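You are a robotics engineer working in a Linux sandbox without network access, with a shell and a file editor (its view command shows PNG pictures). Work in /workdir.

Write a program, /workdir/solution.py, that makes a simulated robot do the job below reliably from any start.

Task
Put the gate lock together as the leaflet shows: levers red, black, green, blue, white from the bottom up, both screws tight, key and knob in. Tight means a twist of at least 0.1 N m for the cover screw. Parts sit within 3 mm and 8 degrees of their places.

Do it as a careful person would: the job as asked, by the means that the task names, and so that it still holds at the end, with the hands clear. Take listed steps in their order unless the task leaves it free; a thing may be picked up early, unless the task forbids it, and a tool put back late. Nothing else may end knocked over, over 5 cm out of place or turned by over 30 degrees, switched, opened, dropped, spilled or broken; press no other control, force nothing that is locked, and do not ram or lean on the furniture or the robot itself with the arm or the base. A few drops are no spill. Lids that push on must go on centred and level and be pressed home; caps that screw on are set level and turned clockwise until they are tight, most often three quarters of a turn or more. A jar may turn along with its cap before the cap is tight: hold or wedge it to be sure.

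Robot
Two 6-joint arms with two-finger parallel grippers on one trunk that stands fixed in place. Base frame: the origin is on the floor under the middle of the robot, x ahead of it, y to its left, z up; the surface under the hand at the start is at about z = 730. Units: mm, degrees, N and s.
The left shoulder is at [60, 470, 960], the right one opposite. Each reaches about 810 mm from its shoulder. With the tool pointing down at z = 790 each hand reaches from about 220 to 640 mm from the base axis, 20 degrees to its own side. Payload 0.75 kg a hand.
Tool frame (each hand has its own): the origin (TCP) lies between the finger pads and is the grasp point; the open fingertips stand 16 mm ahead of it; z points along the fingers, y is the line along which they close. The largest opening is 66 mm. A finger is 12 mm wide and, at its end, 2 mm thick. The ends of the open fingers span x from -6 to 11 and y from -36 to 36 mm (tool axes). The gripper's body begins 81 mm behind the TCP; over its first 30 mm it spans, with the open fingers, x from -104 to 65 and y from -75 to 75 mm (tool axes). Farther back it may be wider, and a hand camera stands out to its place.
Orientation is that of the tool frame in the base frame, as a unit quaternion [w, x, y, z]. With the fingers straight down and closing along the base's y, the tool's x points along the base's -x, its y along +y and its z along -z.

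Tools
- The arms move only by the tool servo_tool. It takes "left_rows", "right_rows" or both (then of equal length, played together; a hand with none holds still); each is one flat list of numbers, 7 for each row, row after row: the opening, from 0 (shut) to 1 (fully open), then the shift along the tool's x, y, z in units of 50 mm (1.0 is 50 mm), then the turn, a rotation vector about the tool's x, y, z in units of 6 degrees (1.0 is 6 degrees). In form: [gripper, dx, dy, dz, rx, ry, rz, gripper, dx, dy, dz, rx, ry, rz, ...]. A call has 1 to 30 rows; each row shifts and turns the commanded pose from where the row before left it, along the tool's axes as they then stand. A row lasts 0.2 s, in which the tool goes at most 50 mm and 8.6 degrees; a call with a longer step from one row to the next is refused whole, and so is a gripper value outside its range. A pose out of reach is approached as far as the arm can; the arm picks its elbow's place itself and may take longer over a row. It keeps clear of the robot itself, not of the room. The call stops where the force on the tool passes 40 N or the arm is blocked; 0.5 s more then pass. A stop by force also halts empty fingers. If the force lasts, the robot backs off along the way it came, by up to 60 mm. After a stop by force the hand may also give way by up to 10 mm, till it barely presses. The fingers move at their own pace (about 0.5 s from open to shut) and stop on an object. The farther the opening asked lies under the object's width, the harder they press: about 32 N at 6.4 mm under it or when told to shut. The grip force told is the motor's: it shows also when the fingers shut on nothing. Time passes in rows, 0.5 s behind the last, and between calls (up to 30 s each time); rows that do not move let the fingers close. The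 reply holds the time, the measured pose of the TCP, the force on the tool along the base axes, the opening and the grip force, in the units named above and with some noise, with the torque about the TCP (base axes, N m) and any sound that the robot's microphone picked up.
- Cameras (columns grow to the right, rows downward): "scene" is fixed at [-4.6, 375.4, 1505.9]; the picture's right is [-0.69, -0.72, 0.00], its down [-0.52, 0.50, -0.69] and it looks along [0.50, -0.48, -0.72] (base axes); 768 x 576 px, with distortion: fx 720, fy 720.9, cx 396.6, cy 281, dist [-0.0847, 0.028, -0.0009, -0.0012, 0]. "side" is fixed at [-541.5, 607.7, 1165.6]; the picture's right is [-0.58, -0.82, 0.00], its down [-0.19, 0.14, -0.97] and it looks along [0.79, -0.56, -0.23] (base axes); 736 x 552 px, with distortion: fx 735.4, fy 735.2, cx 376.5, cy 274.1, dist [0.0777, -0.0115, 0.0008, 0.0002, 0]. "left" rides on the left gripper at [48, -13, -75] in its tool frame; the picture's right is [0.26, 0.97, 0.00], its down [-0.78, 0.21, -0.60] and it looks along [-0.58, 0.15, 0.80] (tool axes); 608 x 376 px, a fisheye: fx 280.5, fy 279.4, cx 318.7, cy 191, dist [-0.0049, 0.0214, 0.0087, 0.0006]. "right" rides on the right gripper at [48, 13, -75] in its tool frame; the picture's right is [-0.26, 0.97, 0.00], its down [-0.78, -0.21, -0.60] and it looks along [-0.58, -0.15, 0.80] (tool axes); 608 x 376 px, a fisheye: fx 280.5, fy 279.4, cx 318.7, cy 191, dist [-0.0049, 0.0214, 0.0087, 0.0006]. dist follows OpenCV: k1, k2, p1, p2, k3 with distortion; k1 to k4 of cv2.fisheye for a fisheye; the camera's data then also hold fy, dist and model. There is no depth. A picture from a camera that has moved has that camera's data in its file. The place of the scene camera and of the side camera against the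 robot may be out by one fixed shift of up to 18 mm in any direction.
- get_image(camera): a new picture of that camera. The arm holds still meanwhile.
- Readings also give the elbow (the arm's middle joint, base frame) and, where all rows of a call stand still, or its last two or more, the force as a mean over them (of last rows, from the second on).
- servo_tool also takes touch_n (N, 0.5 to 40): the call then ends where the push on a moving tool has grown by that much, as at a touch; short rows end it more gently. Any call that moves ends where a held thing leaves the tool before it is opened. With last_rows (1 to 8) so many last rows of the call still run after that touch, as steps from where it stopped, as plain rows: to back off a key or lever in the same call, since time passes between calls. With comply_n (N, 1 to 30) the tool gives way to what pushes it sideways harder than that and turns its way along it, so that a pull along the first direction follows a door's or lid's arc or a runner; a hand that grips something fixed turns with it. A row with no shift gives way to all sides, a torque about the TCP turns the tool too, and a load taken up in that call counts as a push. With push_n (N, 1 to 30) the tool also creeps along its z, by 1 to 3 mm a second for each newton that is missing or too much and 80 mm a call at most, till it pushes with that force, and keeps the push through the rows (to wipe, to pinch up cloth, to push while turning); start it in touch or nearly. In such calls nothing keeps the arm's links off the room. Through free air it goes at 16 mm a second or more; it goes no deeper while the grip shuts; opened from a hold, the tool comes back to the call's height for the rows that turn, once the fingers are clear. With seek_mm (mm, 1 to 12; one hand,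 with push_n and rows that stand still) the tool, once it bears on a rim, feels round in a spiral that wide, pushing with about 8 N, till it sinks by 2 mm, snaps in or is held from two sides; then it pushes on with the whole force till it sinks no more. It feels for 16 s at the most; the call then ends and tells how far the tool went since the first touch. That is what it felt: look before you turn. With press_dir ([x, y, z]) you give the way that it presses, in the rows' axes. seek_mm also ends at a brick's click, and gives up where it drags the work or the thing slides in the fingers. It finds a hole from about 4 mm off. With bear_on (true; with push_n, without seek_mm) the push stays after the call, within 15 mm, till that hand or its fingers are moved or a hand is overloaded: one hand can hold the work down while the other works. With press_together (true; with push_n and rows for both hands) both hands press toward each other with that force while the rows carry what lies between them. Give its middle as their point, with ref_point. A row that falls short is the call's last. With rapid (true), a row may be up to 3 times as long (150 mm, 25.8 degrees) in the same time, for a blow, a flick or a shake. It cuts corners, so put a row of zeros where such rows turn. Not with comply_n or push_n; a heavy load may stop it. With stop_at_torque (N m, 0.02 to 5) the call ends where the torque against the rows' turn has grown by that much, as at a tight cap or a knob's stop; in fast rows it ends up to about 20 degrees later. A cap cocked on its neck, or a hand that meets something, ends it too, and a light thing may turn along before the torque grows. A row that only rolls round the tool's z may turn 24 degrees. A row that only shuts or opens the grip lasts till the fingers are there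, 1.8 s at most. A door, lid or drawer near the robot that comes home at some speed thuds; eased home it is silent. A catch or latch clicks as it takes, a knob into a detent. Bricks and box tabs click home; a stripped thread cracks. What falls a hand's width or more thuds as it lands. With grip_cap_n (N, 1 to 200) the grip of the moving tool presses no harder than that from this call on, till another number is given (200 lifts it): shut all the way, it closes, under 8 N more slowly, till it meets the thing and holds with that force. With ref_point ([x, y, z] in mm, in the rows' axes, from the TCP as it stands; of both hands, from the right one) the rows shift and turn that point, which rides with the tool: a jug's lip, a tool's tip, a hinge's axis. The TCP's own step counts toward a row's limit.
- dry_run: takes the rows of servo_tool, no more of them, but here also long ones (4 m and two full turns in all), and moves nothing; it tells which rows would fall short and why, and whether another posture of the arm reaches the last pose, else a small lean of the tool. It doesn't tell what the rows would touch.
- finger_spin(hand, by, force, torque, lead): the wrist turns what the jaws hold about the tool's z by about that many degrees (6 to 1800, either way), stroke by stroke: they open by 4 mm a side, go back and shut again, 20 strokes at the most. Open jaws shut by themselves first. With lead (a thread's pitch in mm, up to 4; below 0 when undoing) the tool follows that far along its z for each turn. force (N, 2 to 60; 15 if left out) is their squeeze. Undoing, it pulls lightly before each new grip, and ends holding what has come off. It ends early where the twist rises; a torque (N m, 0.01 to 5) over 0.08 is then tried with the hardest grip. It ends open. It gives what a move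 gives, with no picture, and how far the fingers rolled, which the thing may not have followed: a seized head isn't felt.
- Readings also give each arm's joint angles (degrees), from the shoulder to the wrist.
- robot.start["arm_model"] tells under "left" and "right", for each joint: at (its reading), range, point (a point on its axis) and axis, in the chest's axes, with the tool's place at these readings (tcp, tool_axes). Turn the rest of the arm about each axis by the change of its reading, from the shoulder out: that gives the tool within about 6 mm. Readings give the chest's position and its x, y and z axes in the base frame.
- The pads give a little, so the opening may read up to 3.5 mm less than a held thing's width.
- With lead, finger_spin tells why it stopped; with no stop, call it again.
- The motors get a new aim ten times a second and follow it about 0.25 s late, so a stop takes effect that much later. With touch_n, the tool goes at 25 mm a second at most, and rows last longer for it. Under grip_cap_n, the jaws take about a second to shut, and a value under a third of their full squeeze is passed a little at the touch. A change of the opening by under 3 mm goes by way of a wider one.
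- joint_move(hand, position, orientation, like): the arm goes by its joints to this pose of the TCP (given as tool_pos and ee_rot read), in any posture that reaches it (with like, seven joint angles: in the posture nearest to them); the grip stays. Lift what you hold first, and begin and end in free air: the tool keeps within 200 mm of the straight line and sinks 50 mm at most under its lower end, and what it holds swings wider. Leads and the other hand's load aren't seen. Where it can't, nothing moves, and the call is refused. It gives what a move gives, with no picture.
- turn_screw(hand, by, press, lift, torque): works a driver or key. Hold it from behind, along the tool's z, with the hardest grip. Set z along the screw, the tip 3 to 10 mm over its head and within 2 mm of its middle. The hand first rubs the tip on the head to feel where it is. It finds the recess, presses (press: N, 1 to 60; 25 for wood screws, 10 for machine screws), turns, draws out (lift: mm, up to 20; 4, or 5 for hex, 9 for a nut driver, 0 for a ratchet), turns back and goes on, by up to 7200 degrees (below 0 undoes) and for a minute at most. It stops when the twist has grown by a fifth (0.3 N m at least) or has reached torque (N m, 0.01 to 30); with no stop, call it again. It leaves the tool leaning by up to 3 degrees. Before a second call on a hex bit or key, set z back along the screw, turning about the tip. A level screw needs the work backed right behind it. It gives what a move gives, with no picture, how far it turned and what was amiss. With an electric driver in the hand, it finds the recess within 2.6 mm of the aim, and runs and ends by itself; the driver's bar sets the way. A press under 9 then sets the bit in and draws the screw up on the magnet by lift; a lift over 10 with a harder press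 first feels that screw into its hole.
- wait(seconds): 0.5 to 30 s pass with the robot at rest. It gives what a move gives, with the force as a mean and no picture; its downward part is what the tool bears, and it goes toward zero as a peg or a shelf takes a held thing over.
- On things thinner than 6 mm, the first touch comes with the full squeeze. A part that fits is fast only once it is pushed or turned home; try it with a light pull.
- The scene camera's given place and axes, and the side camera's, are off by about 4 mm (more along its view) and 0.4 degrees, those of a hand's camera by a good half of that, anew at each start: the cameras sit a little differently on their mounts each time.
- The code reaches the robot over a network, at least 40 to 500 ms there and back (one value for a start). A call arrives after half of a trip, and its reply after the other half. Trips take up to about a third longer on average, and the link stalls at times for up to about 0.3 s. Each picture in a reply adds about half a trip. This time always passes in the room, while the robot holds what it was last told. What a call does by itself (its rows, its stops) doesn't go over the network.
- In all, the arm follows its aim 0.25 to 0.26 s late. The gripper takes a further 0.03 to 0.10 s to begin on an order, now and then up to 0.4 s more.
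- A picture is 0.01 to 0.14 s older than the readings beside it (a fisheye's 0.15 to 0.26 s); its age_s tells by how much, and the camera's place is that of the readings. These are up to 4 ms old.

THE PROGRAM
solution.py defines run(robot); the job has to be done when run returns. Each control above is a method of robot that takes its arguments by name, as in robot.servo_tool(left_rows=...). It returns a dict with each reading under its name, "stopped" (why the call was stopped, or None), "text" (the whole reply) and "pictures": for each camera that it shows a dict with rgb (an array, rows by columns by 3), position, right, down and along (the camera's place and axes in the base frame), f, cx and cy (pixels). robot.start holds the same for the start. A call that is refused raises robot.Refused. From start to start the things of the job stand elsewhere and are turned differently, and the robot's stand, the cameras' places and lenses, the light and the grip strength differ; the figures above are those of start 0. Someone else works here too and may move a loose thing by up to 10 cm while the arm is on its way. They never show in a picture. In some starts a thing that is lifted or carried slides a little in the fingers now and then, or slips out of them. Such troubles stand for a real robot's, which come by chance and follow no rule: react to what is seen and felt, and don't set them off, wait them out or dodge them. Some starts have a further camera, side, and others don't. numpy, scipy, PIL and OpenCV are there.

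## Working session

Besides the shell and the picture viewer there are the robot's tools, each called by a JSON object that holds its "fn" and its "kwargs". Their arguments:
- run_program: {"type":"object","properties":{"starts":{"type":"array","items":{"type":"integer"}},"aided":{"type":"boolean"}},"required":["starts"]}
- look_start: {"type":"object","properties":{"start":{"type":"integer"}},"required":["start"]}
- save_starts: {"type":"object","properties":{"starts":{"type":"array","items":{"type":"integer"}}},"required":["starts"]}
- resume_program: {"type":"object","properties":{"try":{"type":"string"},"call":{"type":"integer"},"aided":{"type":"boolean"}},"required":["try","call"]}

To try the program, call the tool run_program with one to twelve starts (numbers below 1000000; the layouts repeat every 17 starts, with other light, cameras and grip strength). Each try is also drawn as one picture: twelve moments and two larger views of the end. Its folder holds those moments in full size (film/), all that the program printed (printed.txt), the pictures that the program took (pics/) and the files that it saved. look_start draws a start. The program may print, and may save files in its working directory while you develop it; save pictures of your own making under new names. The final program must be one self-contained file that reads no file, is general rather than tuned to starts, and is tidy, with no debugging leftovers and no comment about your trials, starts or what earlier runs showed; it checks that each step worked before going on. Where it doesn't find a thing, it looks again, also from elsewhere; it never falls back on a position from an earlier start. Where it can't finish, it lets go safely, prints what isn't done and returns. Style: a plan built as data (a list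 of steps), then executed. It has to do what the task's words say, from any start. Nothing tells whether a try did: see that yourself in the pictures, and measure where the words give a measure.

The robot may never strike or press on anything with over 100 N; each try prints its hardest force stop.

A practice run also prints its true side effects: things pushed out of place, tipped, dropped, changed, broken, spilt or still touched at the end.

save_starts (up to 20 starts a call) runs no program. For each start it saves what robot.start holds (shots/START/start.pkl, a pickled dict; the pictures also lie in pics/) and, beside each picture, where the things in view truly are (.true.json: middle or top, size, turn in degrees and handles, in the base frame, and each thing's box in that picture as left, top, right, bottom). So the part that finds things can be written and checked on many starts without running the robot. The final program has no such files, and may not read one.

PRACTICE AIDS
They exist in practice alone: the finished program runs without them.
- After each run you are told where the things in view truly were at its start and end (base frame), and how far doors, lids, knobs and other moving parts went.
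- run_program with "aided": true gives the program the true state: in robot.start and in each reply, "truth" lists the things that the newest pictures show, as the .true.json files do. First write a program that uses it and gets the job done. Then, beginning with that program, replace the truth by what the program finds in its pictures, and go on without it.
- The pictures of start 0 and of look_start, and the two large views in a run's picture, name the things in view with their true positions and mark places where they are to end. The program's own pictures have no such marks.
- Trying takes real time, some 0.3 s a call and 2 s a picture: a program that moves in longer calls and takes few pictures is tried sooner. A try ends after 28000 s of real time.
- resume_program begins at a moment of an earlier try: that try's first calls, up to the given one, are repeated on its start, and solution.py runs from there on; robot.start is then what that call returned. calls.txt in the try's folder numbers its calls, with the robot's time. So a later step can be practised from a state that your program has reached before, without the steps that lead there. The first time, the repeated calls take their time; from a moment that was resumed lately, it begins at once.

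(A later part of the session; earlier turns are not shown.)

```bash
cd /workdir; cat src/90_plan.py src/25_models.py
```

```text
# ---------------------------------------------------------------- the steps

@dataclass
class Survey:
    """Look over the table, calibrate the cameras and the arms, and find the things."""

    def __str__(self):
        return "find the parts"

    def run(self, hands):
        pictures = [arm.first_picture for arm in hands.scene.arms]
        for arm in hands.scene.arms:
            pictures += hands.overview(arm)
            own = [picture for picture in pictures if picture.arm is arm]
            seat_camera(arm, own)
            for picture in own:
                picture.update()
            arm.table_colour = table_colour(own)
        hands.scene.find_all(pictures)


@dataclass
class Insert:
    """Set a part into its seat, given in the axes of the case or the cover."""
    part: str
    base: str
    seat: np.ndarray
    entry: float                # how far above the seat it first meets what guides it
    drop: float = 0.0           # how far above the seat it is let go
    seek: float = 0.0           # how widely it may feel for its hole
    exact: float = 0.0          # where nothing guides it: how far off it may be let go
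    square: float = 0.0         # how far above the seat it meets a square hole

    def __str__(self):
        return f"put the {self.part} in"

    def run(self, hands):
        base, thing = hands.locate(self.base), hands.scene.things[self.part]
        move = hands.fetch(self.part, raised(base.pose @ self.seat, self.drop))
        arm, seat = move.arm, inv(base.pose) @ raised(move.goal, -self.drop)

        def seated():
            return base.pose @ seat @ inv(thing.local)

        self.arrive(hands, arm, base, seated)
        for _ in range(3):
            self.line_up(hands, arm, base, seated)
            if self.push_home(hands, arm, seated):
                break
            hands.lift(arm, self.entry + 24 + arm.offset_to(seated())[2])
            self.aim(hands, arm, base)
        else:
            raise Setback(f"the {self.part} won't go in")
        self.adjust(hands, arm, base, seated)
        hands.let_go(arm, base.pose @ seat, base)
        self.confirm(hands, arm, base, thing, seat)

    def aim(self, hands, arm, base):
        hands.expect(base, hands.look_at_held(arm))

    def arrive(self, hands, arm, base, seated):
        hands.travel(arm, raised(seated(), self.entry + 24))
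        self.aim(hands, arm, base)

    def line_up(self, hands, arm, base, seated):
        hands.approach(arm, seated(), (self.entry + 17, self.entry + 11))
        self.aim(hands, arm, base)
        for height in (8, 5.5, 3):
            hands.approach(arm, seated(), [self.entry + height])
            if np.linalg.norm(arm.offset_to(seated())[:2]) < 0.5:
                break

    def push_home(self, hands, arm, seated):
        goal = raised(seated(), self.drop)
        left = hands.lower(arm, goal)
        if left > self.square + 3 and self.seek:
            hands.lower(arm, goal, 4, seek_mm=self.seek)
            left = hands.lower(arm, goal)
        start, axis = arm.pose, arm.held.pose[:3, 3]
        for degrees in (6, -6, 12, -12, 18, -18, 24, -24, 30, -30, 36, -36, 42, -42) if self.square else ():
            if abs(left - self.square) > 3:
                break
            hands.check(arm.line(swung(raised(start, 2), axis, degrees), free=False))
            left = hands.lower(arm, goal)
        return left <= 2

    def adjust(self, hands, arm, base, seated):
        for _ in range(4 if self.exact else 0):
            self.aim(hands, arm, base)
            if np.linalg.norm(arm.offset_to(seated())[:2]) < self.exact:
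                return
            hands.lift(arm, 10)
            hands.approach(arm, seated(), (7, 4.5, 2.5))
            hands.lower(arm, seated())

    def confirm(self, hands, arm, base, thing, seat):
        picture = arm.look()
        hands.expect(base, picture)
        hands.expect(thing, picture, (1, 1, 1, 1, 1, 2))


@dataclass
class Close(Insert):
    """Set the cover on. It hides the case, which is therefore measured from beside it."""

    def aim(self, hands, arm, base):
        hands.scene.see(base, hands.look_at_held(arm), (0.7, 0.7, 0.1, 0.1, 0.1, 0.2))

    def arrive(self, hands, arm, base, seated):
        hands.travel(arm, hands.planner.peek(arm, raised(seated(), self.entry + 30), base))
        hands.expect(base, hands.look_at_held(arm))
        hands.travel(arm, raised(seated(), self.entry + 24))

    def confirm(self, hands, arm, case, cover, seat):
        """From now on the cover is what is seen of the lock."""
        hands.expect(cover, arm.look(), (1, 1, 1, 1, 1, 1))
        cover.put(cover.pose)
        case.holder, case.local, case.landmark = cover, inv(seat), None
        cover.rests, cover.wobble, cover.home = (seat,), 0, cover.pose
        cover.landmark = Landmark(level(cover.pose, TABLE + seat[2, 3]))


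@dataclass
class DrawNear:
    """Slide the case a little toward a shoulder, so that a hand can stand upright over each screw."""
    holes: tuple
    limit: float = 44

    def __str__(self):
        return "draw the case nearer"

    def run(self, hands):
        case, cover = hands.locate("case"), hands.locate("cover")
        carrier = min(SHOULDERS, key=lambda hand: reach(hand, cover.pose[:3, 3]))

        def cost(step):
            holes = apply(case.pose, [(x, y, 0) for x, y in self.holes]) + step
            farthest = max(min(reach(hand, hole) for hand in SHOULDERS) for hole in holes)
            return max(farthest, 605) + 0.3 * max(reach(carrier, apply(case.pose, (-18, 32, 0)) + step), 550)

        step = hands.planner.slide(case, cost, self.limit)
        if cost(np.zeros(3)) - cost(step) < 8:
            return
        pull = unit(step) @ case.pose[:3, :3]
        moves = [Move(arm, grasp, case.pose, None, cost - 0.5 * unit(grasp.pose[:2, 3]) @ pull[:2] * 60, True)
                 for (arm, grasp), (cost, _) in hands.planner.holds(case, case.pose).items()]
        if moves:
            move = min(moves, key=lambda move: move.cost)
            hands.take_hold(case, move)
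            hands.drag(move.arm, step)
            hands.let_go(move.arm, level(case.pose, TABLE))
            hands.expect(case, move.arm.look(), (4, 4, 0.3, 0.3, 0.3, 6))
            case.landmark = Landmark(level(case.pose, TABLE))


@dataclass
class Tighten:
    """Turn a screw down with the fingers: by long rolls of the wrist, then by short strokes till it is tight."""
    part: str
    SEATED, PITCH, OPEN, ROLL, SWING = -16.9, 1.0, 21, 150, 45

    def __str__(self):
        return f"tighten the {self.part}"

    def run(self, hands):
        cover, screw = hands.locate("cover"), hands.scene.things[self.part]

        def head():
            return apply(cover.pose, (*screw.local[:2, 3], 4))

        arm, stance = hands.planner.stance(head(), [0])
        arm.opening = self.OPEN
        hands.travel(arm, raised(shift(*head()) @ stance @ shift(z=-16), 34))
        hands.expect(cover, arm.look())
        heights = (22, 14, 8, 5, 2, 0)
        while screw.local[2, 3] - self.SEATED > 1.9:
            hands.check(arm.roll(-self.ROLL - arm.q[5]))
            self.pinch(hands, arm, shift(*head()) @ stance @ shift(z=-16) @ turn("z", -self.ROLL), heights)
            hands.check(arm.roll(2 * self.ROLL))
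            screw.local = raised(screw.local, -self.PITCH * self.ROLL / 180)
            self.release(hands, arm)
            heights = (5, 2, 0)
        hands.lift(arm, 25)
        hands.check(arm.roll(-arm.q[5]))
        arm, stance = hands.planner.stance(head(), [-self.SWING, self.SWING])
        peaks = 0
        for stroke in range(24):
            start = shift(*head()) @ turn("z", self.SWING) @ stance @ inv(FINGERTIP)
            if stroke % 4 == 0:
                hands.travel(arm, raised(start, 24))
                hands.expect(cover, arm.look())
                start = shift(*head()) @ turn("z", self.SWING) @ stance @ inv(FINGERTIP)
            self.pinch(hands, arm, start, (14, 9, 5, 2, 0))
            start, twists = arm.pose, []
            for degrees in range(15, 2 * self.SWING + 1, 15):
                hands.check(arm.line(swung(start, (start @ FINGERTIP)[:3, 3], -degrees), rest=2, free=False))
                twists.append(arm.twist)
            self.release(hands, arm)
            peaks += max(twists) > 0.1
            TWISTS(twists)
            if peaks == 4:
                screw.local[2, 3] = self.SEATED
                return hands.lift(arm, 25)
        raise Setback(f"the {self.part} doesn't come tight")

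    def pinch(self, hands, arm, pose, heights):
        hands.approach(arm, pose, heights)
        arm.grip(0)
        if not grips(arm, 11):
            raise Setback(f"the fingers missed the {self.part}")

    def release(self, hands, arm):
        arm.grip(self.OPEN)
        hands.check(arm.line(raised(arm.pose, 8)))


# ---------------------------------------------------------------- the plan

SCREW_HOLES = {"first screw": (-68, 43), "second screw": (66, -43)}

PLAN = [
    Survey(),
    Insert("bolt", "case", shift(30.2, -2, 4), 33, exact=0.7),
    Insert("ring", "case", shift(2, -36, 4), 23, drop=5, seek=3),
    *(Insert(colour + " lever", "case", shift(-40, -2, 7.5 + k * LEVER_THICKNESS) @ turn("z", 1),
             29.5 - k * LEVER_THICKNESS, drop=1) for k, colour in enumerate(LEVERS)),
    Insert("latch", "case", shift(28.8, 44.8, 4), 25, drop=9),
    Insert("follower", "case", shift(-18, 32, 4), 11, seek=3),
    DrawNear(tuple(SCREW_HOLES.values())),
    Close("cover", "case", shift(0, 0, 29.4), 8, seek=3),
    *(step for name, hole in SCREW_HOLES.items()
      for step in (Insert(name, "cover", shift(*hole, -10.4), 13, seek=3), Tighten(name))),
    Insert("key", "cover", shift(2, -36, -16), 19, seek=3),
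    Insert("knob", "cover", shift(-18, 32, -18), 31, seek=3, square=17),
]
ATTEMPTS = 5


def carry_out(step, hands):
    for _ in range(ATTEMPTS):
        try:
            step.run(hands)
            return True
        except (Setback, hands.robot.Refused) as setback:
            print(f"{step}: {setback}")
            hands.recover()
    return False


def run(robot):
    hands = Hands(robot)
    for number, step in enumerate(PLAN):
        if not carry_out(step, hands):
            print("Not done:", "; ".join(map(str, PLAN[number:])))
            break
    for arm in hands.scene.arms:
        hands.park(arm)


# The origin of each model lies in its bottom face. The case's x points to the end with the gaps.

CASE = Shape([
    (box(-85, 85, -60, -56, 0, 29), "dark"), (box(-85, 85, 56, 60, 0, 29), "dark"),
    (box(-85, -81, -56, 56, 0, 29), "dark"), (box(-81, 85, -56, 56, 0, 4), "dark"),
    (box(81, 85, -56, -16, 4, 29), "dark"), (box(81, 85, 12, 35, 4, 29), "dark"),
    (box(81, 85, 54.6, 56, 4, 29), "dark"),
    (rod(-68, 43, 7.6, 4, 29), "dark"), (rod(-68, 43, 2.6, 12, 29, 12), "pit"),
    (rod(66, -43, 7.6, 4, 29), "dark"), (rod(66, -43, 2.6, 12, 29, 12), "pit"),
    (lathe([(3.9, 4), (3.9, 35), (2.7, 37)], -40, -2), "dark"), (rod(2, -36, 1.9, 4, 27, 12), "dark"),
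    (lathe([(3, 4), (3, 34.5), (1.8, 36.5)], 66, 23, 12), "dark"),
    (rod(-18, 32, 13.6, 4, 8.2, 24), "dark"), (rod(-18, 32, 10.4, 4, 8.2, 24), "pit"),
    (box(-48, -44.7, 24.4, 55.5, 4, 14), "dark"), (box(10.5, 30, 41.7, 44.8, 4, 14), "dark")], 2.5)

BOLT = Shape([
    (box(22, 78, -12.7, 12.7, 0, 24.5), "steel"), (box(-78, 22, -11.8, 11.8, 0, 3.5), "steel"),
    (box(-75, -47.4, -5, 5, 0, 3.5), "hole"), (box(-20.8, -15.2, -2.8, 2.8, 3.5, 23.5), "steel")])

LATCH = Shape([
    (prism([(30, 0), (72, 0), (72, 4), (57.6, 23.5), (30, 23.5)], -8.75, 8.75)[..., [0, 2, 1]], "steel"),
    (box(-72, 30, 2, 9.4, 0, 11), "steel"), (box(-72, -64.5, -21.4, 2, 0, 17), "steel")])

RING = Shape([(rod(0, 0, 9.2, 0, 9, 20), "brass"), (rod(0, 0, 2.75, 0, 9, 12), "hole")], 1.0)

FOLLOWER = Shape([
    (rod(0, 0, 10.2, 0, 24.5, 24), "brass"), (box(-4.3, 4.3, -4.3, 4.3, 0, 24.5), "hole"),
    (box(-16.2, -8.4, -10.5, 10.5, 6.2, 16.3), "brass")], 1.2)

KEYHOLE = np.r_[np.roll(circle(2, -36.3, 6.1, 12), 2, 0)[:-1], [(-1.1, -54.5), (5.1, -54.5)]]
COVER = Shape([
    (box(-85, 85, -60, 60, 0, 2.6), "dark"), (lathe([(16, 2.6), (16, 9.3), (13.1, 12.7)], -18, 32, 24), "brass"),
    (rod(-18, 32, 6.05, 0, 12.7), "hole"), (prism(KEYHOLE, 0, 2.6), "hole"),
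    (rod(-68, 43, 3.4, 0, 2.6, 12), "hole"), (rod(66, -43, 3.4, 0, 2.6, 12), "hole"),
    (rod(-40, -2, 4.55, 0, 2.6, 12), "hole"), (rod(66, 23, 3.7, 0, 2.6, 12), "hole")])

SCREW = Shape([
    (rod(0, 0, 3, 0, 19.5, 12), "steel"),
    (lathe([(5.4, 19.5), (5.4, 22), (5.05, 23), (4.3, 23.7), (3, 24)]), "steel")], 0.8)

KEY = Shape([
    (rod(0, 68, 17.85, -2.9, 2.9, 24)[..., [2, 0, 1]], "steel"),
    (rod(0, 68, 13.2, -2.9, 2.9, 24)[..., [2, 0, 1]], "hole"),
    (rod(0, 0, 4.7, 0, 52.3), "steel"), (box(-1.75, 1.75, -16.2, -4.1, 0.8, 15), "steel")], 1.5)

KNOB = Shape([
    (box(-4, 4, -4, 4, 0, 31), "steel"), (rod(0, 0, 10.8, 31, 37, 20), "brass"), (rod(0, 0, 8, 37, 44), "brass"),
    (lathe([(11, 44), (17, 47), (20.9, 51), (23, 57), (22.2, 62), (19, 68), (10, 71.5), (2, 72.5)], sides=24), "brass")],
    1.5)

KEY_BLOCK = Shape([(box(-100, 100, -27, 27, 0, 30), "wood")], 3)
KEY_IN_BLOCK = shift(-50, 0, 6)

LEVER_THICKNESS = 3.6


def lever(colour, belly, gate):
    """The origin lies in the pivot hole; the belly and the gate in the window differ by colour."""
    low, high = gate - 3.6, gate + 3.6
    body = [(-11, -15), (22.3, -15), (34.1, -15 - belly), (50.1, -15 - belly), (61.5, -15), (66, -15), (66, 15),
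            (-11, 15)]
    window = [(30.1, -11.6), (38, -11.6), (38, low), (48.1, low), (48.1, -11.6), (56, -11.6), (56, 5.7),
              (48.1, 5.7), (48.1, high), (38, high), (38, 5.7), (30.1, 5.7)]
    top = LEVER_THICKNESS
    return Shape([(prism(body, 0, top), "brass"), (rod(0, 0, 4.6, 0, top), "hole"), (prism(window, 0, top), "hole"),
                  (box(8.1, 25.9, -15, 15, top, top + 0.05), colour)], 1.5)


def finger_pieces(side, grow=0.0):
    """One finger, its tip on the tool's middle plane: a wedge, a knuckle and a base."""
    g = grow
    wedge = np.array([[(22.8 + g, 7.3 - g, -57), (23.3 + g, 32.8 + g, -57), (-21.6 - g, 32.8 + g, -57),
                       (-27.6 - g, 7.3 - g, -57)],
                      [(8.8 + g, -g, 16 + g), (8.8 + g, 1.5 + g, 16 + g), (-1.2 - g, 1.5 + g, 16 + g),
                       (-1.2 - g, -g, 16 + g)]])
    knuckle = rod(18.8, -49.9, 8.8 + g, 7.3 - g, 25.7 + g, 20)[..., [0, 2, 1]]
    window = np.array([[(2.5, 1.75 + y, -1.6), (11, 6.1 + y, -45), (-13.3, 6.1 + y, -45)] for y in (0.01, -0.01)])
    pieces = [(wedge, "dark"), (knuckle, "dark"), (box(-22, 23, 7, 34, -90, -57), "dark"), (window, "line")]
    return [(rings * (1, side, 1), kind) for rings, kind in pieces]


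FINGERS = {side: Shape(finger_pieces(side), 1.5) for side in (-1, 1)}
FINGER_SHADOWS = {side: Shape(finger_pieces(side, 1.0)[:3], 50) for side in (-1, 1)}


def finger_shadows(tool, width):
    return [(FINGER_SHADOWS[side], tool @ shift(y=side * width / 2)) for side in (-1, 1)]


def finger_pair(width):
    """The edges of both fingers that stand out well in the hand's own picture."""
    shape = Shape([(rings + (0, side * width / 2, 0), kind) for side in (-1, 1) for rings, kind in finger_pieces(side)],
                  1.5)
    x, z = shape.points[:, 0], shape.points[:, 2]
    shape.lengths = shape.lengths * ((z > -36) | ((z > -50) & (x < -15)) | ((z > -57) & (x > 24)))
    return shape
```

```bash
cd /workdir; cat dev/c4.py; grep -E "STEP|TRUE|SETBACK|MOVED|!!|move|find|drag|stance|twists|turn" runs/035_start1/dbg.txt | cut -c1-250; ls runs
```

```text
import pickle,sys,glob,numpy as np
np.set_printoptions(precision=1,suppress=True,linewidth=220)
C=pickle.load(open(sorted(glob.glob(f'/workdir/runs/{sys.argv[1]}*/calls.pkl'))[-1],'rb'))
for c in C:
    if int(sys.argv[2])<=c['call']<=int(sys.argv[3]):
        a=c['aims'][-1] if len(c['aims']) else c['aim0']
        print(c['call'],c['hand'][0],len(c['aims']),c['rest'],'q',c['q'],'lag',a-c['q'],'dir',c['direction'].astype(int),'p',c['pose'][:3,3],'F',c['force'].round(),'ls',c['lagstate'][[1,2,7,8,12,13,14]])
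STEP 0 find the parts call 0 t 0.0
  TRUE 0  
STEP 1 put the bolt in call 20 t 29.0
  move right lean 10 w 25 cost 2.3 True [ 361.74 -249.03  730.  ] [406.74 -93.58 734.  ]
  move right lean 11 w 25 cost 1.2 True [ 361.6  -247.05  769.31] [406.74 -93.58 734.  ]
  TRUE 1 bolt [-1.3 -0.5  0.   0. ]
STEP 2 put the ring in call 67 t 113.5
  move left lean 21 w 18 cost 3.3 True [567.18 154.2  729.64] [370.11 -70.37 739.54]
  move left lean 22 w 18 cost 1.3 True [569.05 156.74 770.78] [370.11 -70.37 739.54]
  TRUE 2 ring [  -0.1    0.7    0.  -180. ]
STEP 3 put the red lever in call 89 t 141.6
  move left lean 21 w 30 cost 2.1 True [446.94 218.5  744.  ] [400.64 -24.14 738.83]
  move left lean 21 w 30 cost 0.8 True [447.36 217.51 787.04] [400.64 -24.14 738.83]
  TRUE 3 red lever [ 0.1  1.   0.5 -1. ]
STEP 4 put the black lever in call 122 t 183.7
  move left lean 14 w 30 cost 5.7 True [290.34 217.54 744.  ] [401.23 -24.83 742.08]
  move left lean 14 w 30 cost 1.1 True [296.75 217.41 787.62] [401.23 -24.83 742.08]
  TRUE 4 black lever [ 0.4  1.7  0.9 -1. ]
STEP 5 put the green lever in call 163 t 235.3
  move left lean 14 w 30 cost 2.8 True [499.07 218.86 744.  ] [400.39 -25.04 745.99]
  move left lean 14 w 30 cost 1.0 True [497.79 219.55 785.65] [400.39 -25.04 745.99]
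  SETBACK 183 the arm didn't follow
  move left lean 13 w 30 cost 1.1 True [403.18 -27.74 790.27] [400.51 -25.63 744.97]
  SETBACK 186 the arm didn't follow
  move left lean 13 w 30 cost 1.1 True [394.28 -16.78 791.19] [400.51 -25.63 744.97]
  SETBACK 188 the arm didn't follow
  move left lean 13 w 30 cost 1.1 True [395.65 -19.35 794.19] [400.51 -25.63 744.97]
  SETBACK 190 the arm didn't follow
  move left lean 13 w 30 cost 1.1 True [393.85 -15.94 795.36] [400.51 -25.63 744.97]
  SETBACK 192 the arm didn't follow
  TRUE 5 green lever [-0.5  3.9 32.3  0. ]
002_start0
003_start0
004_start2
005_start2
005_start4
006_start2
007_start2
008_start2
009_start2
010_start2
011_start0
012_start1
013_start2
013_start3
013_start4
013_start5
013_start6
013_start7
013_start8
013_start9
014_start10
014_start11
014_start12
014_start13
014_start14
014_start15
014_start16
015_start1
016_start1
017_start1
018_start1
019_start1
020_start1
021_start1
022_start1
023_start1
024_start1
025_start1
026_start1
027_start1
028_start1
029_start1
030_start1
031_start1
032_start1
033_start1
034_start1
035_start1
```

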